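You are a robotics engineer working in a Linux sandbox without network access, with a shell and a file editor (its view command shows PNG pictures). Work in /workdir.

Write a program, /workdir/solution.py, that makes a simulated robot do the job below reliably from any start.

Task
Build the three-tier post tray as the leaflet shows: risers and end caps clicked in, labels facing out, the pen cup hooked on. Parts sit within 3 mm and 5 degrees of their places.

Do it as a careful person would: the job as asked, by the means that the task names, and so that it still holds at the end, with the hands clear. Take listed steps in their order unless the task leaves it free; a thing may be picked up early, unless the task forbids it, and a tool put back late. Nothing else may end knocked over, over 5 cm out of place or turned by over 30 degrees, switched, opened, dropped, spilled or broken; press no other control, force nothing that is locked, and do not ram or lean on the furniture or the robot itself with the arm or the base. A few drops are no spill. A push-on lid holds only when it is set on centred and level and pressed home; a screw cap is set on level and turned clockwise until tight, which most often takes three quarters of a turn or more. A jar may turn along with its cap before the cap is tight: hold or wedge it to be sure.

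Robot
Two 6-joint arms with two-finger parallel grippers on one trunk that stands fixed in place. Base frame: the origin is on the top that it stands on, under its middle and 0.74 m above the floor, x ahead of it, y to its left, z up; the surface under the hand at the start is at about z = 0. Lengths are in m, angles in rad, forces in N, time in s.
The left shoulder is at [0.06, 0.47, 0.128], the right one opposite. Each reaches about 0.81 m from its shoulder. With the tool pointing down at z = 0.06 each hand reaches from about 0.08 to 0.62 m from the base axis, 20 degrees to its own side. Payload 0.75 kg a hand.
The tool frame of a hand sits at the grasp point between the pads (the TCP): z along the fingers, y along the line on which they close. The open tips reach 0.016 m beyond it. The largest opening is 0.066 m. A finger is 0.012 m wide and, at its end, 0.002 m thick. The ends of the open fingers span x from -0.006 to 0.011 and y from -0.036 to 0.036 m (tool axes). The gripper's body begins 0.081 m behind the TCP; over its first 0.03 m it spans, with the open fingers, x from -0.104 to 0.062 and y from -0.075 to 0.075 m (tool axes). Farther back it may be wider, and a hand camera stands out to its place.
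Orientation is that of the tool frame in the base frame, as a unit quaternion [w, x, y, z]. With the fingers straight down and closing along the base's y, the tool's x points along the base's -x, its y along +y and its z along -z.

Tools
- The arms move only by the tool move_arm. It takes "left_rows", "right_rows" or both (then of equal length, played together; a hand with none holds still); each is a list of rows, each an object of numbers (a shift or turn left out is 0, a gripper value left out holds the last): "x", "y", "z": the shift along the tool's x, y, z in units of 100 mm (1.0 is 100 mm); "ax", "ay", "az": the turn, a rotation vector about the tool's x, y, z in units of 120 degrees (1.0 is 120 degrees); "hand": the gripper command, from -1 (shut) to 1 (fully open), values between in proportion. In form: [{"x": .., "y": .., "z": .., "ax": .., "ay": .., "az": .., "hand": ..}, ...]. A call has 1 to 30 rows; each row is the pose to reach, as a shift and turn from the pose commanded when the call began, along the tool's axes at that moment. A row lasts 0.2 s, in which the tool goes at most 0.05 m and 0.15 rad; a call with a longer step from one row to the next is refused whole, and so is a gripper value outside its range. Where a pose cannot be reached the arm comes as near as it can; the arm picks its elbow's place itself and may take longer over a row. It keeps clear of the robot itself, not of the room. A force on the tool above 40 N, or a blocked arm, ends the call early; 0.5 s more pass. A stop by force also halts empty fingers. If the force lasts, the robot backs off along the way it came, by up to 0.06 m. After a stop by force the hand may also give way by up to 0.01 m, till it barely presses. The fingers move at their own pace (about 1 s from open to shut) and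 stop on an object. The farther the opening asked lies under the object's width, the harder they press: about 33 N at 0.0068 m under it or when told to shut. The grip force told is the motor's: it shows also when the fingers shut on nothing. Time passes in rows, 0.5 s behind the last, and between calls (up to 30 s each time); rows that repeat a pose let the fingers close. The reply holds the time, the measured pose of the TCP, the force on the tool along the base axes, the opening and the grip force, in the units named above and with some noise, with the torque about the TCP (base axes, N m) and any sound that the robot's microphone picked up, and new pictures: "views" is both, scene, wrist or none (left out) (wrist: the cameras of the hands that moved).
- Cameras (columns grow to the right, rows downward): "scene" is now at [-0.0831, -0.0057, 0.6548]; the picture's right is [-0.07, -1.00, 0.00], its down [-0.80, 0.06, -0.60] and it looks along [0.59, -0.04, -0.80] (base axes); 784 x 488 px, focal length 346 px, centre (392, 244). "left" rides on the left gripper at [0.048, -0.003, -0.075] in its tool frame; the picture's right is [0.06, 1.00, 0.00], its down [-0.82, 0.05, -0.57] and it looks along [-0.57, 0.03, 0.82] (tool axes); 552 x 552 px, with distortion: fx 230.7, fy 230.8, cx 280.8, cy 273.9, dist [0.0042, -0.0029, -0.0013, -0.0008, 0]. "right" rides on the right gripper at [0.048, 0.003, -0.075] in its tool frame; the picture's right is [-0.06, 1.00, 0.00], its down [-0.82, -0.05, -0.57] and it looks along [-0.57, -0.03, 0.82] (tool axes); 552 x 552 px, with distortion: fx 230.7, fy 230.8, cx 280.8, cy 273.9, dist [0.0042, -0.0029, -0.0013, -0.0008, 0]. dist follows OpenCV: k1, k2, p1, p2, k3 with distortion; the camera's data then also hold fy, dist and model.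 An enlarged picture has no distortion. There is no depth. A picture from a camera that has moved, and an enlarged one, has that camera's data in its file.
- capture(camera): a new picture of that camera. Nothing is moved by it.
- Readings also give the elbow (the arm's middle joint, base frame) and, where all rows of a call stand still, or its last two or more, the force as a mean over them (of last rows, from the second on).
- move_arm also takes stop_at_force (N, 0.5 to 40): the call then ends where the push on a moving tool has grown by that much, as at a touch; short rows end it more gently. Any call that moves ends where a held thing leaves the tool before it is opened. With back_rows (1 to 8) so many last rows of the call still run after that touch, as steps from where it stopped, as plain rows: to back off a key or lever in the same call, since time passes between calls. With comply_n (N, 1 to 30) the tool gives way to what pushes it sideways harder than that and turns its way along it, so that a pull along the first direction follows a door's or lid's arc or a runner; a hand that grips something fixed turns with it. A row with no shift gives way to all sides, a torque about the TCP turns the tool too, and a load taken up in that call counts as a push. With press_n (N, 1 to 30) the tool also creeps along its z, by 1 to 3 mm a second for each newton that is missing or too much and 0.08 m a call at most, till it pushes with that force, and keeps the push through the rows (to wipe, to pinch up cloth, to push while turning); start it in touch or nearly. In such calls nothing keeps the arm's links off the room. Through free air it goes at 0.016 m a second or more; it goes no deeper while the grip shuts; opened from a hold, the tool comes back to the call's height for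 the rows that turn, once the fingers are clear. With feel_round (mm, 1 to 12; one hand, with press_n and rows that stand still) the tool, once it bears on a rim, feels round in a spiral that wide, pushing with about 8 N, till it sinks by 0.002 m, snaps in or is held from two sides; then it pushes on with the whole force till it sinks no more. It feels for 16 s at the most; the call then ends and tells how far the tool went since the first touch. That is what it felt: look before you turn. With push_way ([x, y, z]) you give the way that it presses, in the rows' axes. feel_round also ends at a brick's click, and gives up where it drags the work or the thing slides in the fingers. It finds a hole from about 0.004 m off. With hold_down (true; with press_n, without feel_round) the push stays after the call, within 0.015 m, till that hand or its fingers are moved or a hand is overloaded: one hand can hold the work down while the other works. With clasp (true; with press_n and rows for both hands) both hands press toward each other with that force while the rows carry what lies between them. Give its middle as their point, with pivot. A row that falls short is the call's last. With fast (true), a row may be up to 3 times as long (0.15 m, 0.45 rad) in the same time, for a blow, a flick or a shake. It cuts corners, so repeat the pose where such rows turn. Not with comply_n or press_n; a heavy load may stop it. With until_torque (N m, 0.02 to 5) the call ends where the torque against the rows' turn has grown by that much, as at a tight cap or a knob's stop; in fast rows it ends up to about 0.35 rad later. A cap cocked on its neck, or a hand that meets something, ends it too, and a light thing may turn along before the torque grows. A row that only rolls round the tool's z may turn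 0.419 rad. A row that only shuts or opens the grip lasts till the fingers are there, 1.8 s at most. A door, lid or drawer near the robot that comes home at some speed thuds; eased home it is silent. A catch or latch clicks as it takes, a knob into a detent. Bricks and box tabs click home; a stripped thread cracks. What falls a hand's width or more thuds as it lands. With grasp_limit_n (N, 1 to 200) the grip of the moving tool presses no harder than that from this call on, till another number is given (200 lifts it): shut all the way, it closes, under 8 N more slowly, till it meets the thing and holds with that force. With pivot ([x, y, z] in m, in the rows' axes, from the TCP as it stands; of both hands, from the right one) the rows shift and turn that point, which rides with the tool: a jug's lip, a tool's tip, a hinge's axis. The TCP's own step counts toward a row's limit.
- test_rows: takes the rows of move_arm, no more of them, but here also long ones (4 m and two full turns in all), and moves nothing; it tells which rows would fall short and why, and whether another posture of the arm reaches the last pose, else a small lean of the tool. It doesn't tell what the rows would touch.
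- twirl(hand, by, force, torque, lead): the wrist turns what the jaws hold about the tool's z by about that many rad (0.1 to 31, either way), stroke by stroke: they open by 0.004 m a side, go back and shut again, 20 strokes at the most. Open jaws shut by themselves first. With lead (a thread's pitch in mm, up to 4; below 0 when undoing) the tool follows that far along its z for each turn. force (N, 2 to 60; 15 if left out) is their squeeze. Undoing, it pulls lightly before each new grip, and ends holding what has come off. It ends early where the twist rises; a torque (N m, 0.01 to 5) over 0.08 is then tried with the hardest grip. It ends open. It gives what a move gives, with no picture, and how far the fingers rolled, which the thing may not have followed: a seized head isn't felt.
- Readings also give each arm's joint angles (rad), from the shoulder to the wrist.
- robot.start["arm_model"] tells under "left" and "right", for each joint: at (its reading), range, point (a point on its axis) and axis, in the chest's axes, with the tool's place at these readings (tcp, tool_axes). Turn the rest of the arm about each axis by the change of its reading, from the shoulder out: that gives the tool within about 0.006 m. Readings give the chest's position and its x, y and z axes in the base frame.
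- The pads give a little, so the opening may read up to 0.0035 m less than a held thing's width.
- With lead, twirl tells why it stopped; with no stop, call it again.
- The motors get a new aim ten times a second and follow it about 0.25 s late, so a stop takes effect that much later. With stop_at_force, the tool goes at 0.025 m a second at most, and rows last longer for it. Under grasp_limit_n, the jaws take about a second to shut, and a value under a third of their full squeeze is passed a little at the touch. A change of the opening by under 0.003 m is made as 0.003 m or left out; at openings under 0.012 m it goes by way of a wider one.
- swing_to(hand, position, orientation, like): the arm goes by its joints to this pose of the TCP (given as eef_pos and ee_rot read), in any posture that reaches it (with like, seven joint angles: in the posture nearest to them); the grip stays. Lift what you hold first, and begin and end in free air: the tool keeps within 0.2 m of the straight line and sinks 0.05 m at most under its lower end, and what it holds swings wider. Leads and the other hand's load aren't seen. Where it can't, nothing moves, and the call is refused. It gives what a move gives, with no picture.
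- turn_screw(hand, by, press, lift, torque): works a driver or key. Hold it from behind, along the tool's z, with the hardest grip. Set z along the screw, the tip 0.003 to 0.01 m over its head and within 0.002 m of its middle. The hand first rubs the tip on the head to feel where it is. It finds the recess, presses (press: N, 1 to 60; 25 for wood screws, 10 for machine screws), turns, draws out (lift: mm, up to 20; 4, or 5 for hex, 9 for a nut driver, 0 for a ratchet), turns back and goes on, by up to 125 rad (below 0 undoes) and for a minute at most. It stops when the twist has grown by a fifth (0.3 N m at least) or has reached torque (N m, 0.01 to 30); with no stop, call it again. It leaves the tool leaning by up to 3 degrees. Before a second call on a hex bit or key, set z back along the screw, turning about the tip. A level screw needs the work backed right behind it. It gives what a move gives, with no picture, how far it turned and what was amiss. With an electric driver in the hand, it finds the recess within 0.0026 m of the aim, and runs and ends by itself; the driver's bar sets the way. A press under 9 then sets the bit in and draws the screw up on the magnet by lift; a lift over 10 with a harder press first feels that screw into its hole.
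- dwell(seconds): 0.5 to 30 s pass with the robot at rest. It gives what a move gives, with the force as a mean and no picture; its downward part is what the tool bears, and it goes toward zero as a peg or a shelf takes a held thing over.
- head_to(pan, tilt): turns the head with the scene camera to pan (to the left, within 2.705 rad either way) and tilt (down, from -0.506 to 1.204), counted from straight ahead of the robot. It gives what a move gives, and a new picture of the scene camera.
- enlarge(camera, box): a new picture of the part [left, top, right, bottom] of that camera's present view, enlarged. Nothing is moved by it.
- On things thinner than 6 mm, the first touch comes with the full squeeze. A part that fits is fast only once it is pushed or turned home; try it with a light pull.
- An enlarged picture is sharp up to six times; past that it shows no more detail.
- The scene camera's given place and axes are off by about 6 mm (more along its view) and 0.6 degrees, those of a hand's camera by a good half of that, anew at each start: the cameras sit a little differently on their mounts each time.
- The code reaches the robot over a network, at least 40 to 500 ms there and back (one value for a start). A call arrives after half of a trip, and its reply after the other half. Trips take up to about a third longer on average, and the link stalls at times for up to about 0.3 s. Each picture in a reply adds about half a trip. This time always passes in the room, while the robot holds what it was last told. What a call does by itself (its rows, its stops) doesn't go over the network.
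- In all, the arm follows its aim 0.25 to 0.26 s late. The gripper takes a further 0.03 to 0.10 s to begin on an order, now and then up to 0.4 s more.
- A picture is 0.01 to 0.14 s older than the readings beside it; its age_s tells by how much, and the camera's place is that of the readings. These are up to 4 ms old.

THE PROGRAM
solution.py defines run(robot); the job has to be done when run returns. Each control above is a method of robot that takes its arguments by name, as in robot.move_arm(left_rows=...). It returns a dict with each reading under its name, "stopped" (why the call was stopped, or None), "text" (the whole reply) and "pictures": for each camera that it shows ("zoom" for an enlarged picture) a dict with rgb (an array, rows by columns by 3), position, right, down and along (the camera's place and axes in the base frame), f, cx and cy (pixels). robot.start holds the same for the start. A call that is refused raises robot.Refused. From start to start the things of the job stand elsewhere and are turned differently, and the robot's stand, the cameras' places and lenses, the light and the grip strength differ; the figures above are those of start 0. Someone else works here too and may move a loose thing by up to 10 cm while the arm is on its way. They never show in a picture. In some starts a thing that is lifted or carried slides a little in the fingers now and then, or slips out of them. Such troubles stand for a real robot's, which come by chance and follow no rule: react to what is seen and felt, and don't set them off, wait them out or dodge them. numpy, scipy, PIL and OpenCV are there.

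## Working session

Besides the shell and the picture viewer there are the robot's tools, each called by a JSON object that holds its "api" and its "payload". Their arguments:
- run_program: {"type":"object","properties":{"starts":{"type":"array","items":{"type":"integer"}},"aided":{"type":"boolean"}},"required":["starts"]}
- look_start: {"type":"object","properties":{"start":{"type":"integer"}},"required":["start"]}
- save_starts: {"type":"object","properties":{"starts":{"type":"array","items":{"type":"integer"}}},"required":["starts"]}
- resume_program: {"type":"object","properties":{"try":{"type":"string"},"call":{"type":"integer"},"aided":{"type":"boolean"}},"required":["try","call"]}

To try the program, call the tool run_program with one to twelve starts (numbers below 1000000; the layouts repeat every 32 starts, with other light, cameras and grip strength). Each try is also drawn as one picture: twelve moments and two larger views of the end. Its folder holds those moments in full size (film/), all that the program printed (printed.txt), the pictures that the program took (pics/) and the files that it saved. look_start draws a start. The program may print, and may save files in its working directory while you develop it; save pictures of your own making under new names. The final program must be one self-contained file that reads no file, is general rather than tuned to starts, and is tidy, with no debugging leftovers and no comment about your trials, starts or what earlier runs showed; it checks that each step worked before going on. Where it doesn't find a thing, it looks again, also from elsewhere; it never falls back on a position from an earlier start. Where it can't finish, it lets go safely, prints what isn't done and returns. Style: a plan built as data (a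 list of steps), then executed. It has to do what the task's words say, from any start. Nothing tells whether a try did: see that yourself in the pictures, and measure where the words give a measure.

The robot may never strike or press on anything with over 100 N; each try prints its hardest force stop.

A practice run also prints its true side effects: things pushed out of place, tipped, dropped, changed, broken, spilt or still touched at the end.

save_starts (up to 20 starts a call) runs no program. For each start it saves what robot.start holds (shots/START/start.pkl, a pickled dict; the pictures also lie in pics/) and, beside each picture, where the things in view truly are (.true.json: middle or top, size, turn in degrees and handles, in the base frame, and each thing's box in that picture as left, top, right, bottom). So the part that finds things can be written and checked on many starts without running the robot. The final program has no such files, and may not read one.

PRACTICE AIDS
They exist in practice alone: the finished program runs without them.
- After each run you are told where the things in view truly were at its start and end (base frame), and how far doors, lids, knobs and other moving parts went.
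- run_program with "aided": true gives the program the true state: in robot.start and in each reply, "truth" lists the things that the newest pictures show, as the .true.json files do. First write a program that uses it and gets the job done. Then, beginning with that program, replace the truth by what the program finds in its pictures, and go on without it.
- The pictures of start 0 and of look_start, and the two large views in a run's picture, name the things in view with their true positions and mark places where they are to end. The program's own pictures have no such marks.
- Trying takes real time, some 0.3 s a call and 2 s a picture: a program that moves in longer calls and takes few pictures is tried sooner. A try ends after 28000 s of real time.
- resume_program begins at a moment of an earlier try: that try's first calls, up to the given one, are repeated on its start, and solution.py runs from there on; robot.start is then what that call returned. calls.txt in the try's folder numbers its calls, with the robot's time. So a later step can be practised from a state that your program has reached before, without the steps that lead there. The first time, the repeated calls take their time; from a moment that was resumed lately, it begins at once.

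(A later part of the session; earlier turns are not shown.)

```bash
cd /workdir; cat src/d_parts.py src/e_arm.py
```

```text
# ---------------------------------------------------------------- the parts of the kit

BOSSES = ((122, -62), (122, 62), (-122, 62), (-122, -62))
TRAY_HEIGHT, RISER_LENGTH, PEG_LENGTH, FOOT_HEIGHT, RACK_HEIGHT = 32, 55, 11, 3, 16
RACK_HOLES = [(x, 112.5 - 45 * k) for x in (24, -24) for k in range(6)]
STAND_SLOTS, GUIDES = (-15.5, 15.5), (-37, 37)


def tray_shape(rgb, foot=0, guides=()):
    """Origin under the middle of the floor; the low front wall is at -y."""
    shape = Shape().box((-113, 113), (-80, 80), (0, 3), np.array(rgb) * 0.9, 0.67)
    shape.box((-113, 113), (-80, -77), (3, 22), rgb).box((-113, 113), (77, 80), (3, TRAY_HEIGHT), rgb)
    for side in (-1, 1):
        shape.box((side * 110, side * 113), (-77, 77), (3, TRAY_HEIGHT), rgb)
    for x, y in BOSSES:
        shape.cone(x, y, (-foot, TRAY_HEIGHT), (10, 10), rgb)
        shape.cone(x, y, (TRAY_HEIGHT, TRAY_HEIGHT + 0.02), (4.6, 4.6), HOLE)
    for x in guides:
        for side in (-1, 1):
            shape.box((x + side * 3.5, x + side * 5), (71, 77), (3, TRAY_HEIGHT), rgb)
            shape.box((x + side * 3.5, x + side * 5), (-77, -71), (3, 22), rgb)
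    return shape.done()


def peg(shape, root, way, rgb):
    neck, tip = root + way * (PEG_LENGTH - 3), root + way * PEG_LENGTH
    shape.cone(0, 0, (root, neck)[::way], (3.9, 3.9), rgb)
    return shape.cone(0, 0, (neck, tip)[::way], (3.9, 1.9)[::way], rgb)


def riser_shape():
    """Origin in the middle, axis along z."""
    half = RISER_LENGTH / 2
    return peg(peg(Shape().cone(0, 0, (-half, half), (8, 8), STEEL), half, 1, STEEL), -half, -1, STEEL).done()


def cap_shape():
    """Origin where the peg leaves the head."""
    shape = Shape().cone(0, 0, (0, 10.5), (10, 10), SOOT).cone(0, 0, (10.5, 15.5), (10, 7), SOOT)
    return peg(shape, 0, -1, SOOT).done()


def label_shape(rgb):
    """Origin under the middle of its slot; the text is at -y."""
    shape = Shape().box((-27, 27), (-4, 4), (14, 28), rgb).box((-26.7, 26.7), (-2, 2), (0.3, 14), np.array(rgb) * 0.25)
    return shape.box((-27, 27), (-4, -2), (0, 14), rgb).box((-27, 27), (2, 4), (0, 14), rgb).done()


def divider_shape():
    return Shape().box((-1.5, 1.5), (-76, 76), (0, 44), WHITE, 0.55).done()


def cup_shape():
    """Origin under the middle of its body; the hook is at -x."""
    shape = Shape().box((-19.3, 19.3), (-23.5, 23.5), (1, 2), HOLE).box((-19.3, 19.3), (-23.5, 23.5), (0, 1), GREY)
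    for a in (-1, 1):
        shape.box((a * 19.3, a * 21.3), (-23, 23), (0, 70), GREY, trim=0.1)
        shape.box((-19, 19), (a * 23.5, a * 25.5), (0, 70), GREY, trim=0.1)
        for b in (-1, 1):
            shape.cone(a * 19.2, b * 23.4, (0, 69.9), (2.1, 2.1), GREY)
    shape.box((-30.3, -21.3), (-18, 18), (67.4, 70), GREY)
    return shape.box((-30.3, -27.3), (-18, 18), (51.5, 70), GREY).done()


def rack_shape():
    return Shape().box((-40, 40), (-130, 130), (0, RACK_HEIGHT), WOOD).done()


def stand_shape():
    """Origin between the two slots for the dividers."""
    shape = Shape().box((-59.4, 25.6), (-130, 130), (0, 5), WOOD).box((-48.3, -44.9), (-125, 125), (5, 28.5), WOOD)
    for x in STAND_SLOTS:
        for side in (-1, 1):
            shape.box((x + side * 1.8, x + side * 5.9), (-60, 60), (5, 18.4), WOOD)
    return shape.done()


def plan_shape():
    """The view from above on the leaflet. Origin in the middle of the board's lower edge; the print is at -x."""
    return Shape().box((-0.2, 0), (-142, -48), (13, 81), ORANGE).done()


def board_shape():
    return Shape().box((0.1, 20), (-213, 213), (0, 306), WHITE).done()


@dataclass(eq=False)
class Kind:
    """How a kind of thing lies, is held and is fitted. Lengths in mm.

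    rests: its turns at rest on a level top, the usual one first. turns: motions that map it on itself.
    holds: grasp point, axis along which the fingers close, width, and how much worse the hold is;
    from 1 on, a hold serves only to move the part. tilt: the hand's best slant.
    keys: points that have to meet their seat, within slack (x, y). entry: the way from first touch to home.
    stand_off: from the first touch to where the part waits. push: force (N) through the grip at home.
    """

    rests: tuple = (rz(0),)
    turns: tuple = (rz(0),)
    holds: tuple = ()
    tilt: float = 0.0
    keys: tuple = ()
    slack: tuple = (0.9, 0.9)
    entry: float = PEG_LENGTH
    stand_off: tuple = (0, 0, 15)
    push: float = 0.0

    def approach(self, seat):
        """The way from a seat, posed on the table, to where the part waits before it goes in."""
        return seat[:3, :3] @ (self.entry * UP + self.stand_off) * MM


QUARTER, OVER = math.pi / 2, rx(math.pi)
SPINS = tuple(rz(k * 15 * DEG) for k in range(24))
CLOSING = {"x": rz(QUARTER), "y": rz(0), "z": rx(QUARTER)}
FIXED, LEAFLET = Kind(), Kind(rests=(ry(0.515),))
TRAY = Kind(holds=(((0, -78.5, 17), "y", 3, 0), ((0, 78.5, 23), "y", 3, 0), ((-111.5, 0, 23), "x", 3, 0.4),
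                   ((111.5, 0, 23), "x", 3, 0.4)),
            keys=tuple((x, y, 0) for x, y in BOSSES), slack=(1.3, 1.3), stand_off=(0, 0, 25), push=5)
RISER = Kind(rests=(rx(QUARTER),), turns=SPINS + tuple(turn @ OVER for turn in SPINS),
             holds=(((0, 0, 16), "y", 16, 0),), tilt=0.5, keys=((0, 0, -RISER_LENGTH / 2 - PEG_LENGTH),), push=17)
CAP = Kind(rests=(rx(QUARTER), OVER), turns=SPINS, holds=(((0, 0, 6), "y", 20, 0), ((0, 0, -8), "y", 7.8, 1.5)),
           tilt=0.4, keys=((0, 0, -PEG_LENGTH),), push=17)
LABEL = Kind(rests=(rz(0), rx(QUARTER), rx(-QUARTER), OVER),
             holds=(((0, 0, 21), "y", 8, 0), ((0, 0, 14), "x", 54, 1), ((0, 0, 14), "z", 28, 1)),
             tilt=0.2, keys=((-27, 0, 0), (27, 0, 0)), slack=(1.5, 0.7), entry=14, push=6)
DIVIDER = Kind(rests=(ry(QUARTER),), turns=(rz(0), rz(math.pi)), holds=(((0, 0, 35), "x", 3, 0),),
               keys=((0, -76, 0), (0, 76, 0)), slack=(1.2, 0.8), entry=29, push=5)
CUP = Kind(rests=(rz(0), rx(QUARTER), rx(-QUARTER), ry(QUARTER), ry(-QUARTER + 0.13), OVER),
           holds=(((0, 0, 58), "y", 51, 0), ((20.3, 0, 62), "x", 2, 0.3), ((0, -24.5, 62), "y", 2, 0.4),
                  ((0, 24.5, 62), "y", 2, 0.4), ((0, 0, 32), "y", 51, 1), ((0, 0, 28), "x", 42.6, 1)),
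           keys=((-29, -18, 51.5), (-29, 18, 51.5)), slack=(0.9, 1.5), entry=16, stand_off=(20, 0, 12))


class Part(Frame):
    """A thing on the table, with its main colour and the range of brightness in which that shows."""

    def __init__(self, name, kind, shape, rgb, light=(0.45, 1.35)):
        super().__init__(name, np.eye(4), None, shape, kind is RISER)
        self.kind, self.rgb, self.light = kind, rgb, light
        self.lost, self.read, self.clicked, self.fitted = True, kind is not LABEL, False, False
        self.backdrop, self.origin, self.searches, self.moves = None, None, 0, 0

    def resting(self, turn, middle, level=0.0):
        """Its pose with this turn on a level, its middle over the given point."""
        x, y, _ = middle - apply(turn, self.shape.middle)
        return shift(x, y, level - min(apply(turn, self.shape.hull)[:, 2].min(), 0)) @ turn

    @property
    def middle(self):
        return apply(self.world, self.shape.middle)


def kit():
    """All things of the job by name, in the order in which they are looked for."""
    parts = [Part("blue tray", TRAY, tray_shape(BLUE), BLUE), Part("orange tray", TRAY, tray_shape(ORANGE, 0, GUIDES), ORANGE),
             Part("black tray", TRAY, tray_shape(BLACK, FOOT_HEIGHT), BLACK, (0.15, 1.35)),
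             Part("leaflet", LEAFLET, plan_shape(), ORANGE, (0.4, 1.1)),
             Part("rack", FIXED, rack_shape(), WOOD), Part("stand", FIXED, stand_shape(), WOOD)]
    for number, (x, y) in enumerate(RACK_HOLES):
        if number < 8:
            part = Part(f"riser {number + 1}", RISER, riser_shape(), STEEL, (0.4, 1.5))
        else:
            part = Part(f"end cap {number - 7}", CAP, cap_shape(), SOOT, (0.25, 2.0))
        part.local, part.parent, part.lost = place(x, y, RACK_HEIGHT + RISER_LENGTH / 2 * (number < 8)), parts[4], False
        parts.append(part)
    for number, x in enumerate(STAND_SLOTS):
        part = Part(f"divider {number + 1}", DIVIDER, divider_shape(), WHITE, (0.4, 1.3))
        part.local, part.parent, part.lost = place(x, 0, 5), parts[5], False
        parts.append(part)
    parts.append(Part("pen cup", CUP, cup_shape(), GREY, (0.3, 1.15)))
    parts += [Part(name + " label", LABEL, label_shape(rgb), rgb)
              for name, rgb in (("green", GREEN), ("yellow", YELLOW), ("red", RED))]
    return {part.name: part for part in parts}

# ---------------------------------------------------------------- arms

LINKS = (((0, 0, 0), 2), ((0, 0, 0), 1), ((0.0596, 0, 0.3), 1), ((0, 0, 0.3), 2), ((0, 0, 0), 1), ((0, 0, 0), 2))
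TOOL = shift(0, 0, 0.1997)
LOWEST = np.array([-2.0, -1.2, 0.25, -1.9, 0.3, -2.85])
HIGHEST = np.array([2.0, 1.17, 2.7, 1.9, 2.12, 2.85])
WIDEST = 0.066


def chain(foot, joints):
    """The frames of the six links."""
    frames = []
    for (offset, axis), angle in zip(LINKS, joints):
        link = spin(axis, angle)
        link[:3, 3] = offset
        foot = foot @ link
        frames.append(foot)
    return frames


def jacobian(foot, joints):
    frames = chain(foot, joints)
    axes = np.array([frame[:3, axis] for frame, (_, axis) in zip(frames, LINKS)])
    levers = (frames[-1] @ TOOL)[:3, 3] - np.array([frame[:3, 3] for frame in frames])
    return np.vstack([np.cross(axes, levers).T, axes.T])


def solve(wrists):
    """Joint angles, elbow up, that give the last link these poses over the foot; not a number out of reach."""
    x, y, z = np.moveaxis(wrists[..., :3, 3], -1, 0)
    upper, fore, crook = math.hypot(0.0596, 0.3), 0.3, math.atan2(0.0596, 0.3)
    cosine = (x * x + y * y + z * z - upper ** 2 - fore ** 2) / (2 * upper * fore)
    bend, waist = np.arccos(np.where(np.abs(cosine) <= 1, cosine, np.nan)), np.arctan2(y, x)
    shoulder = np.arctan2(np.hypot(x, y), z) - np.arctan2(fore * np.sin(bend), upper + fore * cosine) - crook
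    pitch = shoulder + bend + crook
    a, b, c, d = np.cos(waist), np.sin(waist), np.cos(pitch), np.sin(pitch)
    back = np.stack([a * c, b * c, -d, -b, a, 0 * a, a * d, b * d, c], -1).reshape(np.shape(x) + (3, 3))
    rest = back @ wrists[..., :3, :3]
    return np.stack([waist, shoulder, bend + crook, np.arctan2(rest[..., 1, 2], rest[..., 0, 2]),
                     np.arccos(np.clip(rest[..., 2, 2], -1, 1)), np.arctan2(rest[..., 2, 1], -rest[..., 2, 0])], -1)


FINGER_LINES = np.array([[[-15.2, 3.45, -18.1], [-2.8, 0, 16.7]], [[-2.8, 0, 16.7], [5.2, 0, 16.7]],
                         [[5.95, 3.0, 19.1], [13.4, 16.5, -15.4]]]) * MM
FINGER_HULL = np.array([[5.2, 0, 16.7], [5.2, 2, 16.7], [-2.8, 0, 16.7], [-29, 6.5, -50], [-16, 6, -69], [24, 5, -44],
                        [26, 23, -43], [19, 26, -58], [17, 26, -69], [15, 18, -20]]) * MM
FINGER_CUTS = np.array([[-69, -17, 18, 6, 26], [-46, -28, 26, 5, 23], [-17, -15, 14, 2, 16], [16.5, -3, 5.2, 0, 2]]) * MM
FINGER_DOTS = np.array([(x, y, z) for z in np.array([16.5, 11, 6, 0, -6, -12, -18, -26, -35, -46, -58, -69]) * MM
                        for cut in [[np.interp(z, FINGER_CUTS[:, 0], column) for column in FINGER_CUTS.T[1:]]]
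                        for x in np.linspace(*cut[:2], 3 if z > 0.008 else 5) for y in cut[2:]])
PALM_BOXES = np.array([[[-104, -28, -125], [62, 28, -81]], [[-30, -75, -115], [30, 75, -81]],
                       [[36, -24, -95], [64, 24, -64]]]) * MM
PALM_DOTS = np.vstack([lattice(low + 0.012, high - 0.012, 0.022) for low, high in PALM_BOXES])
LIMBS = ((0, (0, 0, -0.09), (0, 0, 0), 0.07), (1, (0, 0, 0), (0, 0, 0.29), 0.05), (2, (0, 0, 0), (0, 0, 0.15), 0.05),
         (3, (0, 0, -0.12), (0, 0, 0), 0.045), (5, (0, 0, 0.03), (0, 0, 0.07), 0.05))
STIFFNESS = np.array([43.0, 200.0, 210.0, 15.0, 66.0, 10.0])
MASSES = ((1, (0.02, 0, 0.2), 0.8), (3, (0, 0, -0.12), 0.9), (5, (0, 0, 0.1), 1.0))
SAG = np.array([0.0, 0.0025, 0.0018, 0.021, 0.015, 0.0])
PLAY = np.array([0.0044, 0.004, 0.0042, 0.0026, 0.0023, 0.005])
PARKED = np.array([0.0, -0.6, 1.75, 0.0, 1.9, 0.0])
BASE_RADIUS, BASE_HEIGHT = 0.121, 0.091


def strain(joints):
    """How awkward a posture is."""
    margin = np.minimum(joints - LOWEST, HIGHEST - joints)
    return ((0.45 / (joints[..., 2] - 0.19)) ** 2 + (0.3 / joints[..., 4]) ** 2 + ((0.05 / margin) ** 2).sum(-1) +
            0.15 * joints[..., 3] ** 2 + 0.03 * joints[..., 5] ** 2)


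def fingers(points, opening):
    return [points * (1, side, 1) + (0, side * opening / 2, 0) for side in (-1, 1)]


class Stopped(Exception):
    """A step went wrong and has to be begun anew."""


class Blocked(Stopped):
    """A step cannot be done the way it was begun."""


class Link:
    """The line to the robot. It hands each reply's readings to the arms and counts the clicks that are heard."""

    def __init__(self, robot):
        self.robot, self.arms, self.clicks = robot, [], 0

    def call(self, name, **arguments):
        reply = getattr(self.robot, name)(**arguments)
        self.clicks += any(word in str(reply.get("heard")) for word in ("snap", "click"))
        for arm in self.arms:
            if arm.side + "_eef_pos" in reply:
                arm.read(reply)
        return reply


class Arm:
    """One arm: its readings, where its links truly are, and its moves."""

    def __init__(self, link, world, side):
        self.link, self.world, self.side, robot = link, world, side, link.robot
        sign = 1 if side == "right" else -1
        self.signs = np.array([sign, 1, 1, sign, 1, sign])
        self.mount = shift(*np.add(robot.start["chest position"], (0.06, -sign * 0.47, 0)))
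        self.joints, self.links, self.held, self.grasp, self.gripped = np.zeros(6), [], None, None, 0.0
        self.foot = frame = world.add(Frame(side + " foot", self.mount), doubt(1.5, 1.5, 0.1, 0.1))
        for (offset, axis), unsure in zip(LINKS, (0.015, 0.012, 0.012, 0.03, 0.03, 0.04)):
            frame = Frame(side + " link", shift(*offset), frame)
            self.links.append(world.add(frame, np.eye(6)[3 + axis] * unsure, frame.world))
        self.hand = world.add(Frame(side + " hand", TOOL, frame), doubt(1.5, 1.5, 0.4, 0.4))
        self.read(robot.start)
        self.lens = inv(self.nominal(self.joints)) @ camera_pose(robot.start["pictures"][side])
        self.camera = world.add(Frame(side + " camera", self.lens, self.hand), np.zeros(6))
        self.aim, self.anchored, self.trim, self.stick, self.load = self.joints, False, np.zeros(6), np.zeros(6), 0.0
        self.denied = []

    def nominal(self, joints):
        return chain(self.mount, joints)[-1] @ TOOL

    @property
    def parked(self):
        return np.abs(self.joints - PARKED).max() < 0.1

    @property
    def holding(self):
        return self.opening > max(self.gripped - 0.004, 0.45 * self.gripped)

    @property
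    def touching(self):
        """Whether something bears the hand up by more than the joints' friction could show."""
        return self.force[2] > 9

    @property
    def offsets(self):
        """True joint angles less the readings."""
        angles = [math.atan2(link.local[(axis + 2) % 3, (axis + 1) % 3], link.local[(axis + 1) % 3, (axis + 1) % 3])
                  for link, (_, axis) in zip(self.links, LINKS)]
        return wrap(angles - self.joints)

    def read(self, reply):
        joints = np.delete(reply[self.side + "_joint angles"], 2) * self.signs
        w, x, y, z = reply[self.side + "_ee_rot"]
        tool = self.nominal(joints)
        miss = np.concatenate([reply[self.side + "_eef_pos"] - tool[:3, 3],
                               rotvec(Rotation.from_quat([x, y, z, w]).as_matrix() @ tool[:3, :3].T)])
        weight = np.repeat([5, 0.6], 3)
        rows = jacobian(self.mount, joints) * weight[:, None]
        joints = joints + np.linalg.solve(rows.T @ rows + np.eye(6), rows.T @ (miss * weight))
        travel = min(norm(joints - self.joints), 0.5)
        for link, (_, axis), change, slack in zip(self.links, LINKS, joints - self.joints, (1, 1, 1, 2, 2, 2)):
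            link.local = link.local @ spin(axis, change)
            if travel > 0.002:
                self.world.loosen(link, np.eye(6)[3 + axis] * slack * (0.001 + 0.004 * travel ** 0.5), link.world)
        self.joints, self.opening = joints, reply[self.side + "_opening"]
        self.force, self.squeeze = np.array(reply[self.side + "_force"]), reply[self.side + "_grip_force"]

    def solve(self, tools, spare=0.0):
        """The readings at which the hand truly has these poses; not a number out of the joints' range."""
        joints = solve(inv(self.foot.local) @ tools @ inv(self.hand.local)) - self.offsets
        return np.where(((joints > LOWEST - spare) & (joints < HIGHEST + spare)).all(-1, keepdims=True), joints, np.nan)

    def reach(self, tool):
        joints = self.solve(tool, 0.04)
        if np.isnan(joints).any():
            raise Stopped(f"the {self.side} arm cannot reach that far")
        return joints

    def balls(self, joints, opening):
        """The hand's true pose at these readings, and centres and radii of balls that fill the arm."""
        frames = chain(self.foot.local, joints + self.offsets)
        tool = frames[-1] @ self.hand.local
        parts = [(apply(tool, np.vstack(fingers(FINGER_DOTS, opening))), 0.0), (apply(tool, PALM_DOTS), 0.018)]
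        parts += [(apply(frames[link], np.linspace(a, b, 2 + int(norm(np.subtract(a, b)) / 0.04))), radius)
                  for link, a, b, radius in LIMBS[1:]]
        return tool, np.vstack([p for p, _ in parts]), np.concatenate([np.full(len(p), r) for p, r in parts])

    def leeway(self, joints):
        """How far the hand is from where the robot does not take it: near the base, reckoned with open fingers,
        folded back on the upper arm, or where it has fallen short before."""
        gaps = [0.3 * (3.0 - joints[2] - 0.4 * joints[4])] + [0.3 * (norm(joints - aim) - 0.1) for aim in self.denied]
        tool = shift(*-self.mount[:2, 3]) @ self.nominal(joints)
        if norm(tool[:3, 3]) < 0.35:
            for dots, radius in ((np.vstack(fingers(FINGER_DOTS, WIDEST)), 0), (PALM_DOTS, 0.012)):
                x, y, z = apply(tool, dots).T
                gaps.append(np.maximum(np.hypot(x, y) - BASE_RADIUS, z - BASE_HEIGHT).min() - radius)
        return min(gaps)

    def cover(self, view):
        """Marks the pixels that this arm may hide."""
        hand, own = self.hand.world, view.camera is self.camera
        hulls = [apply(hand, hull) for hull in fingers(FINGER_HULL, self.opening)]
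        if own:
            hulls.append(apply(hand, [[x, y, z] for x, z in ((-0.02, -0.069), (0, -0.085)) for y in (-0.2, 0.2)]))
        else:
            hulls += [apply(hand, lattice(low, high, 1)) for low, high in PALM_BOXES]
            ball = np.array([unit(way) for way in lattice((-1, -1, -1), (1, 1, 1), 1)])
            hulls += [np.vstack([apply(self.links[link].world, end + ball * radius) for end in (a, b)])
                      for link, a, b, radius in LIMBS]
            hulls.append(apply(self.foot.world, np.vstack([RING * 0.112 - (0, 0, z) for z in (0.128, 0.11)])))
        mask = np.zeros_like(view.covered)
        for hull in hulls:
            pixels, depth = view.pixels(hull)
            if own or depth.min() > 0.02:
                cv2.fillConvexPoly(mask, cv2.convexHull(np.rint(np.clip(pixels, -2e4, 2e4)).astype(np.int32)), 1)
        width = 2 * int(1 + view.f * (0.0065 if own else 0.004)) + 1
        view.covered |= cv2.dilate(mask, np.ones((width, width), np.uint8))

    def find_fingers(self, views):
        """The camera's place on the hand by the outline of the open fingers in some views, and how well that matched."""
        view, points, tangents = views[0], [], []
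        for side, lines in zip((-1, 1), fingers(FINGER_LINES, self.opening)):
            for (a, b), count in zip(lines, (14, 7, 14)):
                points.append(a + np.linspace(0.12, 0.88, count)[:, None] * (b - a))
                tangents.append(np.tile((b - a) * side, (count, 1)))
        points, tangents = np.vstack(points), np.vstack(tangents)

        def placed(change):
            return shift(*change[:3]) @ self.lens @ pose(rot(change[3:]))

        def pixels(change, places=points):
            local = apply(inv(placed(change)), places)
            return local[..., :2] / local[..., 2:] * view.f + view.centre

        change, grey = np.zeros(6), np.max([each.tones(0.7).mean(2) for each in views], axis=0)
        along = pixels(change, points + tangents * 0.001) - pixels(change)
        across = (along / np.linalg.norm(along, axis=1)[:, None])[:, ::-1] * (1, -1)
        for step, count in ((2, 6), (0.7, 3)):
            tries = lattice(*(np.full(3, k * count * step * MM) for k in (-1, 1)), step * MM * 1.001)
            at = pixels(change, points - tries[:, None])
            rise = view.sample(tone(grey), at + across * step * 2) - view.sample(tone(grey), at - across * step * 2)
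            change[:3] += tries[np.clip(rise, -1, 3).sum(1).argmax()]
        for width in (3, 2, 1.5):
            spots = np.arange(-width, width + 0.01, 0.1)[:, None]
            strip = pixels(change)[:, None] + across[:, None] * spots
            rise = view.sample(grey, strip + across[:, None] / 2) - view.sample(grey, strip - across[:, None] / 2)
            found, weight = strip[np.arange(len(strip)), rise.argmax(1)], np.clip(rise.max(1) / 15, 0, 1)
            change = least_squares(lambda x: np.concatenate([
                np.arcsinh(((pixels(x) - found) * across).sum(1) * weight / 0.3), x[:3] / 0.004, x[3:] / 0.005]),
                change, x_scale=0.001).x
        match = np.mean((np.abs(((pixels(change) - found) * across).sum(1)) < 0.6) & (weight > 0.5))
        return match, placed(change)

    def rows(self, aims):
        """Joint aims through the given ones, close enough to each other for one row each; closer with a load."""
        result, last = [], self.aim
        for aim in aims:
            ways = [self.nominal(joints) for joints in np.linspace(last, aim, 7)]
            steps = np.array([twist(inv(a) @ b) for a, b in zip(ways, ways[1:])])
            longest = max(lengths(steps[:, :3]).max() / 0.042, lengths(steps[:, 3:]).max() / 0.135)
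            result += list(np.linspace(last, aim, 2 + int(6 * longest * (1 + 2 * self.load)))[1:])
            last = aim
        return result

    def anchor(self):
        """Makes the commanded pose known again. Rows are given from it, and a stop changes it."""
        aim = self.balance(self.joints)[0]
        tool = self.nominal(aim)
        x, y, z, w = Rotation.from_matrix(tool[:3, :3]).as_quat()
        try:
            self.link.call("swing_to", hand=self.side, position=tool[:3, 3].tolist(), orientation=[w, x, y, z],
                           like=np.insert(self.joints * self.signs, 2, 0).tolist())
            self.aim, self.anchored = aim, True
        except self.link.robot.Refused:
            self.anchored = False

    def play(self, aims, opening=None):
        """Runs through joint aims."""
        while aims:
            if not self.anchored:
                self.anchor()
            aims, start, rows = self.rows(aims), inv(self.nominal(self.aim)), []
            now, aims = aims[:30], aims[30:]
            for aim in now:
                step = twist(start @ self.nominal(aim)) / np.repeat([0.1, 120 * DEG], 3)
                rows.append(dict(zip(("x", "y", "z", "ax", "ay", "az"), step.tolist())))
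                if opening is not None:
                    rows[-1]["hand"] = float(np.clip(2 * opening / WIDEST - 1, -1, 1))
            reply = self.link.call("move_arm", **{self.side + "_rows": rows})
            self.aim = now[-1]
            if reply["stopped"]:
                self.aim, self.anchored = self.joints, False
                raise Stopped(f"the {self.side} arm stopped: {reply['stopped']}")
            if "out of reach" in reply["text"]:
                if self.leeway(self.aim) < 0.015 or norm(self.aim - self.joints) > 0.06:
                    self.denied.append(self.aim)
                self.aim, self.anchored = self.balance(self.joints)[0], False

    def balance(self, joints):
        """The aim that just bears the arm's weight at these readings, and how far past it each joint gives way."""
        frames, weights = chain(self.mount, joints), np.zeros(6)
        loads = list(MASSES)
        if self.held:
            loads.append((5, apply(TOOL @ self.held.local, self.held.shape.middle), 2 * self.load))
        for link, point, mass in loads:
            x, y, _ = apply(frames[link], point)
            for k, (frame, (_, axis)) in enumerate(zip(frames[:link + 1], LINKS)):
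                weights[k] += 9.81 * mass * ((x - frame[0, 3]) * frame[1, axis] - (y - frame[1, 3]) * frame[0, axis])
        return joints + self.trim - SAG * weights, PLAY + self.stick + 0.001 * np.abs(weights)

    def follow(self, path, opening=None, learn=0.4):
        """Runs through joint readings, aiming past each joint's play, and learns from where the arm comes to rest."""
        if not self.anchored:
            self.anchor()
        middle, play = self.balance(self.joints)
        aims, way = [], np.clip((self.aim - middle) / play, -1, 1)
        for last, joints in zip([self.joints, *path], path):
            way = np.where(np.abs(joints - last) > 0.0006, np.sign(joints - last), way * 0.3)
            middle, play = self.balance(joints)
            aims.append(middle + way * play)
        self.play(aims + aims[-1:], opening)
        miss = path[-1] - self.joints
        if learn and self.anchored and not self.touching:
            far = norm((jacobian(self.mount, self.joints) @ miss)[:3]) > 0.004
            self.trim = np.clip(self.trim + (0.75 if far else learn) * miss * (np.abs(way) > 0.5), -0.04, 0.04)
            self.stick = np.clip(self.stick + 0.1 * way * np.clip(miss, -0.006, 0.006), -0.0015, 0.003)

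    def line(self, tool, gap=0.012):
        """Joint readings along the straight way to a true pose of the hand."""
        start = self.hand.world
        count = 1 + int(norm(tool[:3, 3] - start[:3, 3]) / gap)
        return [self.reach(blend(start, tool, (k + 1) / count)) for k in range(count)]

    def move(self, tool, opening=None, learn=0.3, gap=0.012):
        self.follow(self.line(tool, gap), opening, learn)

    def grip(self, opening):
        if not self.anchored:
            self.anchor()
        self.play([self.aim] * 3, opening)

    def push(self, forces, point, joints=None):
        """Presses down at a point with one force after the other, from these readings."""
        joints = self.joints if joints is None else joints
        torques = jacobian(self.mount, joints).T @ np.concatenate([-UP, np.cross(point - self.hand.world[:3, 3], -UP)])
        middle, play = self.balance(joints)
        aims = [middle + torques * force / STIFFNESS + np.clip(torques * force / (STIFFNESS * play), -1, 1) * play
                for force in forces]
        self.play(aims + aims[-1:])

    def relax(self, opening=None):
        self.play([self.balance(self.joints)[0]] * 2, opening)
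```

```bash
cd /workdir; cat src/f_cell.py src/g_find.py
```

```text
# ---------------------------------------------------------------- both arms, the cameras and the room

class Cell:
    """The robot with what it knows of the table: looks, and moves clear of everything."""

    def __init__(self, robot):
        self.link, self.world = Link(robot), World()
        self.arms = self.link.arms = [Arm(self.link, self.world, side) for side in ("left", "right")]
        self.head = self.world.add(Frame("head", camera_pose(robot.start["pictures"]["scene"])), np.zeros(6))
        self.eye = self.world.add(Frame("eye", np.eye(4), self.head), doubt(7, 7, 0.7, 0.7))
        room = Shape().box((-150, 60), (-60, 60), (0, 30), GREY).box((-150, 35), (-35, 35), (0, 700), GREY)
        for side in (-1, 1):
            room.box((-150, 10), (side * 405, side * 535), (0, 75), GREY)
            for height, radius in ((10, 106), (85, 68), (260, 52)):
                room.cone(60, side * 470, (0, height), (radius, radius), GREY)
        self.parts = kit()
        for part in self.parts.values():
            self.world.add(part, doubt(0.5, 0.3, 0.8, 0.5))
        self.board = Frame("leaflet's board", np.eye(4), self.parts["leaflet"], board_shape())
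        wall = Shape().box((190, 300), (-1100, 1100), (0, 900), WHITE).done()
        self.fixtures = [Frame("robot", np.eye(4), None, room.done()), self.board,
                         Frame("wall", inv(LEAFLET.rests[0]), self.board, wall)]
        self.overview, self.gains, self.chance = None, {}, np.random.default_rng(1)

    def other(self, arm):
        return self.arms[1 - self.arms.index(arm)]

    @property
    def movables(self):
        """The parts that lie about on the table."""
        return [part for part in self.world.things if part.parent is None and part.kind.holds and not part.fitted]

    def view(self, picture, camera):
        view = View(picture, camera)
        for arm in self.arms:
            arm.cover(view)
        return view

    def capture(self, arm=None):
        name = arm.side if arm else "scene"
        reply = self.link.call("capture", camera=name)
        if not arm:
            self.head.local = camera_pose(reply["pictures"][name])
        view = self.view(reply["pictures"][name], arm.camera if arm else self.eye)
        if not arm:
            self.overview = view
        return view

    def enlarge(self, view, points, most=5.0):
        """A closer picture, from the camera of the view, that holds these points."""
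        pixels = np.clip(view.pixels(points)[0], 0, view.size)
        zoom = np.clip((view.size / (np.ptp(pixels, axis=0) + 16)).min(), 1.01, most)
        size = np.rint(view.size / zoom)
        corner = np.clip(np.rint((pixels.min(0) + pixels.max(0) - size) / 2), 0, view.size - size)
        name = next((arm.side for arm in self.arms if arm.camera is view.camera), "scene")
        reply = self.link.call("enlarge", camera=name, box=[int(k) for k in (*corner, *(corner + size))])
        return self.view(reply["pictures"]["zoom"], view.camera)

    def fit(self, views, focus):
        """Fits all that shows, leaving out what does not match; tells the share of matched edges of each focus."""
        world = self.world
        wanted = [thing for thing in world.things if any(view.shows(thing) for view in views)]
        for thing in wanted:
            world.loosen(thing, doubt(0.1, 0.05, 0.03, 0.03) * (1 if thing.parent is None else 0.3))
        coarsest = 1.0
        for view in views:
            for thing in focus:
                depth = view.pixels(apply(thing.world, thing.shape.middle))[1]
                coarsest = max(coarsest, 0.45 * world.unsure(thing, view.camera) * view.f / max(depth, 0.06))
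        saved, tries = world.saved(), []
        for scale in [scale for scale in (3, 7) if 1.4 * scale < coarsest] + [min(coarsest, 12)]:
            world.restore(saved)
            world.fit(views, wanted, scale)
            shares = [world.support(*things)[1] for things in (wanted, focus or wanted)]
            tries.append((sum(shares), scale, {thing: world.support(thing) for thing in wanted}, world.saved()))
            if min(shares) > 0.5:
                break
        _, scale, support, fitted = max(tries, key=lambda each: each[0])
        world.restore(fitted)
        matched = [thing for thing, (due, share) in support.items() if share > 0.15 or due < 8]
        if len(matched) < len(wanted):
            world.restore(saved)
            world.fit(views, matched, scale)
        return [support.get(thing, (0, 0)) for thing in focus]

    def look(self, arm, *focus):
        return self.fit([self.capture(arm)], focus)

    def close_up(self, *things):
        return self.enlarge(self.overview, np.vstack([apply(thing.world, thing.shape.corners) for thing in things]))

    def watch(self, *focus):
        return self.fit([self.close_up(*focus)], focus)

    def clearance(self, arm, joints, opening, held=None, skip=()):
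        """Least gap between the arm, with a held (shape, pose in the hand), and all things but the skipped ones."""
        tool, centres, radii = arm.balls(joints, opening)
        limbs = len(centres) - len(FINGER_DOTS) * 2 - len(PALM_DOTS)
        own = np.arange(len(centres)) >= len(centres) - limbs
        if held:
            dots = apply(tool @ held[1], held[0].dots)
            centres, radii = np.vstack([centres, dots]), np.append(radii, np.zeros(len(dots)))
            own = np.append(own, np.zeros(len(dots), bool))
        least = min((centres[:, 2] - radii).min(), arm.leeway(joints), 0.05)
        for thing in self.world.things + self.fixtures:
            if thing in skip or thing.rides(arm.hand) or not thing.known:
                continue
            local, shape = apply(inv(thing.world), centres), thing.shape
            near = np.maximum(shape.least - local, local - shape.most).max(1) - radii < least
            if thing is self.fixtures[0]:
                near &= ~own
            if near.any():
                least = min(least, (shape.distance(local[near]) - radii[near]).min())
        other = self.other(arm)
        _, others, sizes = other.balls(other.joints, other.opening)
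        gaps = np.linalg.norm(centres[::3, None] - others[::3], axis=2) - radii[::3, None] - sizes[::3]
        return min(least, gaps.min() - 0.03)

    def route(self, arm, goal, opening):
        """Joint readings of a free way to the goal, by way of raised postures or a searched detour where needed."""
        held = arm.held and (arm.held.shape, arm.held.local)

        def gap(joints):
            return self.clearance(arm, joints, opening, held)

        def free(first, second):
            count = 2 + int(np.abs((second - first) * (0.7, 0.7, 0.5, 0.2, 0.25, 0.2)).sum() / 0.025)
            return all(gap(joints) >= min([0.022] + [room - 0.3 * abs(room) - 0.001 + 0.03 * norm(joints - end)
                                                     for end, room in ends])
                       for joints in np.linspace(first, second, count + 1)[1:])

        def ladder(joints):
            """Ways to postures one above the other: straight up as far as the arm reaches, then leaning back."""
            ways = [[joints]]
            for rise in (0.035, 0.04, 0.05, 0.06, 0.07):
                last = ways[-1][-1]
                upright = arm.solve(shift(z=rise) @ arm.balls(last, 0)[0], 0.04)
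                back = np.clip(last + rise * np.array([0, -2.5, 0.5, 0, 2, 0]), LOWEST - 0.04, HIGHEST + 0.04)
                rung = next((rung for rung in [upright, back][int(not upright[2] > 0.6):] if free(last, rung)), None)
                if rung is None:
                    break
                ways.append(ways[-1] + [rung])
            return ways

        def shortened(way):
            if len(way) < 3:
                return way
            skip = next(k for k in range(len(way) - 1, 0, -1) if k == 1 or free(way[0], way[k]))
            return way[:1] + shortened(way[skip:])

        ends = [(joints, gap(joints)) for joints in (arm.joints, goal)]
        if free(arm.joints, goal):
            return [goal]
        outs, ins = trees = ladder(arm.joints), ladder(goal)
        for a, b in sorted(np.ndindex(len(outs), len(ins)), key=sum)[1:]:
            if free(outs[a][-1], ins[b][-1]):
                return outs[a][1:] + ins[b][::-1]
        for turn in range(600):
            target = self.chance.dirichlet((0.6, 0.6, 0.6)) @ [arm.joints, goal, PARKED] + self.chance.normal(0, 0.25, 6)
            way = min(trees[turn % 2], key=lambda way: norm(way[-1] - target))
            step = np.clip(way[-1] + unit(target - way[-1]) * self.chance.uniform(0.08, 0.5), LOWEST, HIGHEST)
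            if free(way[-1], step):
                trees[turn % 2].append(way + [step])
                rest = min(trees[1 - turn % 2], key=lambda other: norm(other[-1] - step))
                if free(step, rest[-1]):
                    return shortened((way + [step] + rest[::-1])[::-1 if turn % 2 else 1])[1:]
        raise Stopped(f"no free way for the {arm.side} arm")

    def travel(self, arm, goal, opening=None):
        other = self.other(arm)
        if not other.parked and goal is not PARKED:
            self.travel(other, PARKED)
        arm.follow(self.route(arm, goal, max(arm.opening, opening or 0)), opening)

# ---------------------------------------------------------------- finding things

HUES = (BLUE, ORANGE, GREEN, YELLOW, RED, WOOD)
WORK_AREA = np.array([(0.045, -0.62), (0.72, 0.62)])


def colour_gap(tones, rgb, dim, bright):
    """How far tones are from a colour in any light between dim and bright."""
    target = tone(np.asarray(rgb, float))
    least, most = (np.linalg.norm(tone(np.multiply(rgb, k)), axis=-1) / np.linalg.norm(target, axis=-1) for k in (dim, bright))
    light = np.clip((tones * target).sum(-1) / (target * target).sum(-1), least, most)
    return np.linalg.norm(tones - light[..., None] * target, axis=-1)


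def hue_gap(tones, rgb, dim=0.45, bright=1.35):
    """The same, allowing for the sheen that makes a colour paler at a glancing view."""
    return np.min([colour_gap(tones, np.multiply(rgb, 1 - sheen) + 130 * sheen, dim, bright) + sheen
                   for sheen in (0, 0.2, 0.4)[:3 if rgb in HUES[:-1] else 1]], axis=0)


class Sketch:
    """A window of a view on a coarse grid: its colours in white light, and what the known things show there."""

    def __init__(self, cell, view, step, window=None):
        low, high = np.clip(window, 0, view.size - 1) if window else ((0, 0), view.size - 1)
        self.view, self.step, self.corner = view, step, np.array(low, float)
        self.pixels = np.stack(np.meshgrid(*(np.arange(a, b + 0.01, step) for a, b in zip(low, high))), -1)
        self.things, size = cell.world.things + [cell.board][:cell.board.known], self.pixels.shape[:2]
        which, _, depth, _ = view.render(self.things, self.pixels.reshape(-1, 2))
        self.which = which.reshape(size)
        eye, rays = view.camera.world[:3, 3], view.rays(self.pixels)
        self.points = eye + rays * np.minimum(depth.reshape(size), eye[2] / np.maximum(-rays[..., 2], 0.01))[..., None]
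        self.open = view.clear(self.pixels, 0) & ~self.showing(cell.board) & ~self.showing(cell.parts["leaflet"])
        self.open &= ((self.points[..., :2] > WORK_AREA[0]) & (self.points[..., :2] < WORK_AREA[1])).all(-1)
        rgb = view.sample(view.tones(0.3 + 0.25 * step), self.pixels)
        bare = rgb[self.open & (self.which < 0)]
        if view.camera not in cell.gains and len(bare):
            cell.gains[view.camera] = TABLE_RGB / np.median(bare[bare.sum(1) > 0.8 * np.median(bare.sum(1))], axis=0)
        self.tones = tone(rgb * cell.gains.get(view.camera, 1))

    def showing(self, thing):
        return np.isin(self.which, [number for number, other in enumerate(self.things) if other.rides(thing)])

    def likeness(self, part, change=None):
        """From -1 to 1, how much each point shows the part and not what would be there without it."""
        rivals = [hue_gap(self.tones, rgb) for rgb in HUES if rgb != part.rgb]
        rivals.append(colour_gap(self.tones, GREY, 0.1, 2.4) if part.rgb in HUES else np.full(self.open.shape, 2.5))
        behind = colour_gap(self.tones, TABLE_RGB, 0.62, 1.35)
        for number in np.unique(self.which[self.open & (self.which >= 0)]):
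            thing, at = self.things[number], ndimage.binary_dilation(self.which == number, np.ones((3, 3)))
            behind[at] = np.minimum(behind[at], hue_gap(self.tones[at], thing.rgb, *thing.light) - 0.15)
        if change is not None:
            changed = change(self.points)
            behind = np.where(np.isnan(changed), behind, changed - 0.8)
        score = np.clip(2 * (np.min([*rivals, behind], axis=0) - hue_gap(self.tones, part.rgb, *part.light)), -1, 1)
        foreign = np.clip(behind - 1, np.where(self.which < 0, -1, -0.5), 0.25)
        return (np.maximum(score, foreign) * self.open).astype(np.float32)

    def outline(self, shape, where):
        """The mask of a shape at a pose, and the grid point of the mask's corner."""
        hulls = [(self.view.pixels(apply(where, hull))[0] - self.corner) / self.step for hull in shape.hulls]
        low, high = np.floor(np.vstack(hulls).min(0)), np.ceil(np.vstack(hulls).max(0))
        mask = np.zeros(np.minimum(high - low + 1, 400).astype(int)[::-1], np.uint8)
        for hull in hulls:
            cv2.fillConvexPoly(mask, cv2.convexHull(np.rint((hull - low) * 16).astype(np.int32)), 1, cv2.LINE_8, 4)
        return mask.astype(np.float32), low


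def changes(cell, part, view):
    """A function that tells how much the overview has changed at some points since it last showed the part."""
    before = part.backdrop
    if before is None or view.camera is not cell.eye:
        return None
    now = cell.overview
    gap = np.linalg.norm(tone(now.tones(0.8)) - tone(before.view.tones(0.8)), axis=2)
    old = cv2.resize(before.showing(part).astype(np.uint8), tuple(now.size), interpolation=cv2.INTER_NEAREST)
    gap[(cv2.dilate(old, np.ones((9, 9), np.uint8)) | before.view.covered) > 0] = np.nan
    return lambda points: now.sample(gap, now.pixels(points)[0])


def spots(cell, part, view, count=4):
    """The points in a view that look most like the part."""
    sketch = Sketch(cell, view, 2)
    away = np.median(view.pixels(sketch.points)[1])
    size = math.sqrt(np.prod(np.sort(part.shape.most - part.shape.least)[1:])) * view.f / away / sketch.step
    score = cv2.GaussianBlur(np.maximum(sketch.likeness(part, changes(cell, part, view)) - 0.25, 0), (0, 0), max(0.3 * size, 1))
    peaks = np.nonzero((score == ndimage.maximum_filter(score, 3 + int(size))) & (score > max(0.35 * score.max(), 0.04)))
    return sketch.points[peaks][np.argsort(-score[peaks])[:count]]


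def guesses(cell, part, view, spot):
    """Poses near a spot in which the part's outline covers its colour best, each with how well it does."""
    pixel, away = view.pixels(spot)
    radius = part.shape.radius * view.f / away
    reach = radius * 1.6 + 0.012 * view.f / away
    sketch = Sketch(cell, view, max(1, round(radius / 32)), (pixel - reach, pixel + reach))
    score = sketch.likeness(part, changes(cell, part, view))
    score = cv2.morphologyEx(cv2.medianBlur(score, 3), cv2.MORPH_CLOSE, np.ones((5, 5), np.uint8))
    near = (score > 0.3) & (np.linalg.norm(sketch.pixels - pixel, axis=2) < reach)
    if near.sum() < 20:
        return []
    level = np.percentile(sketch.points[near][:, 2], 30) if part.shape.radius < 0.09 else 0.0
    score, found = np.pad(score, 24), []
    for rest in part.kind.rests:
        ring = []
        for yaw in np.arange(0, 360, 6 if part.shape.radius > 0.06 else 10) * DEG:
            height = apply(part.resting(rz(yaw) @ rest, spot, level), part.shape.middle)[2]
            mask, corner = sketch.outline(part.shape, part.resting(rz(yaw) @ rest, view.on_level(pixel, height), level))
            if (np.array(mask.shape) <= score.shape).all():
                _, best, _, at = cv2.minMaxLoc(cv2.matchTemplate(score, mask, cv2.TM_CCORR))
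                middle = view.on_level(pixel + (at - corner - 24) * sketch.step, height)
                ring.append((best / max(near.sum(), 0.6 * mask.sum()), part.resting(rz(yaw) @ rest, middle, level)))
        peaks = [each for k, each in enumerate(ring) if each[0] >= max(ring[k - 1][0], ring[(k + 1) % len(ring)][0])]
        found += sorted(peaks, key=lambda each: -each[0])[:5]
    return sorted(found, key=lambda each: -each[0])


def try_pose(cell, part, view, where):
    """Fits the part from a guessed pose; tells how many of its edge points should show, and the share that does."""
    world, big = cell.world, part.shape.radius > 0.09
    unsure = doubt(40, 0.3, 0.15, 6) if big else doubt(25, 2, 3, 10)
    world.put(part, where, None, unsure)
    family = [thing for thing in world.things if thing.rides(part)]
    away = view.pixels(part.middle)[1]
    world.fit([view], family, np.clip(part.shape.radius * view.f / away / 45, 2, 6))
    return world.support(*family)


def raise_clear(cell, part, view):
    """Moves a small part toward the camera until it lies on what it would else be sunk in."""
    way = view.camera.world[:3, 3] - part.middle
    others = [thing for thing in cell.world.things if thing is not part and thing.shape.radius > 0.09]
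    for rise in np.arange(7 * (part.shape.radius < 0.09)) * MM:
        dots = apply(part.world, part.shape.dots) + way * rise / way[2]
        if all(thing.shape.distance(apply(inv(thing.world), dots)).min() > -0.8 * MM for thing in others):
            part.local = shift(*way * rise / way[2]) @ part.local
            break


def ink(view, label):
    """Whether the label's face that is turned to the camera bears text, and which face that is; None if edge on."""
    way = unit(apply(inv(label.world), view.camera.world[:3, 3]) - label.shape.middle)
    side = np.sign(way[1])
    pixels, away = view.pixels(apply(label.world, lattice((-0.012, side * 0.004, 0.007), (0.012, side * 0.004, 0.021), 0.0006)))
    if abs(way[1]) * 0.028 * view.f / away.mean() < 11 or abs(way[1]) < 0.11 or view.clear(pixels).mean() < 0.9:
        return None, side
    grey = view.sample(view.tones(0.5), pixels).sum(1) + 20
    dark, bright = np.percentile(grey, (12, 88))
    log('   ink',round(abs(way[1]),2),round(bright/dark,2))
    return bright > 1.3 * dark, side


def read_label(cell, label, view):
    """Turns the label's frame so that the text is at -y, if the view shows that."""
    text, side = ink(view, label)
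    if text is not None:
        label.read = True
        if text == (side > 0):
            cell.world.turn(label, rz(math.pi))


def search(cell, part, view):
    """Looks for a lost part in a view and in enlargements of it; tells whether it is found."""
    world, best = cell.world, None
    for spot in spots(cell, part, view):
        close = cell.enlarge(view, spot + lattice(*np.outer((-1, 1), (1, 1, 0.3)) * part.shape.radius, 9), 6)
        poses = guesses(cell, part, close, spot)
        saved = world.saved()
        for cover, where in poses:
            if cover > max(0.2, 0.7 * poses[0][0]):
                due, share = try_pose(cell, part, close, where)
                merit = cover + share * (1 + 0.15 * math.log(max(due, 1) / 50))
                log('   guess',part.name,twist(where)[:3]*1e3,round(heading(where)/DEG),round(lean(where)/DEG),'cover %.2f due %d share %.2f merit %.2f'%(cover,due,share,merit))
                if share > 0.25 and due > 10 and (not best or merit > best[0]):
                    best = merit, world.saved(), close
                world.restore(saved)
        if best and best[0] > 1.25:
            break
    if not best or best[0] < 0.7:
        return False
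    world.restore(best[1])
    cell.fit([best[2]], [part])
    raise_clear(cell, part, best[2])
    part.fitted, part.read = False, part.kind is not LABEL
    if not part.read:
        read_label(cell, part, best[2])
    return True


def check(cell, part):
    """Looks closely whether a thing is still where it was; if it is not, it is lost."""
    view = cell.close_up(part)
    cell.world.loosen(part, doubt(1, 0, 0, 0.5) * (part.parent is None))
    cell.fit([view], [part])
    edges = Edges(view, cell.world.things, [thing for thing in cell.world.things if thing.rides(part)], 1)
    due, met = np.sum([(0, 0)] + [edges.support(thing) for thing in edges.things], axis=0)
    log("check", part.name, due, met / max(due, 1))
    part.lost = due > 10 and met < 0.2 * due


def back_in_place(cell, part):
    """Whether a part that was lost from the hand has stayed where it was taken from."""
    if part.origin:
        cell.world.put(part, *part.origin, doubt(1.5, 1, 2, 2))
        (due, share), = cell.watch(part)
        log("origin", part.name, due, share)
        part.lost, part.origin = due < 10 or share < 0.35, None
    return not part.lost
```

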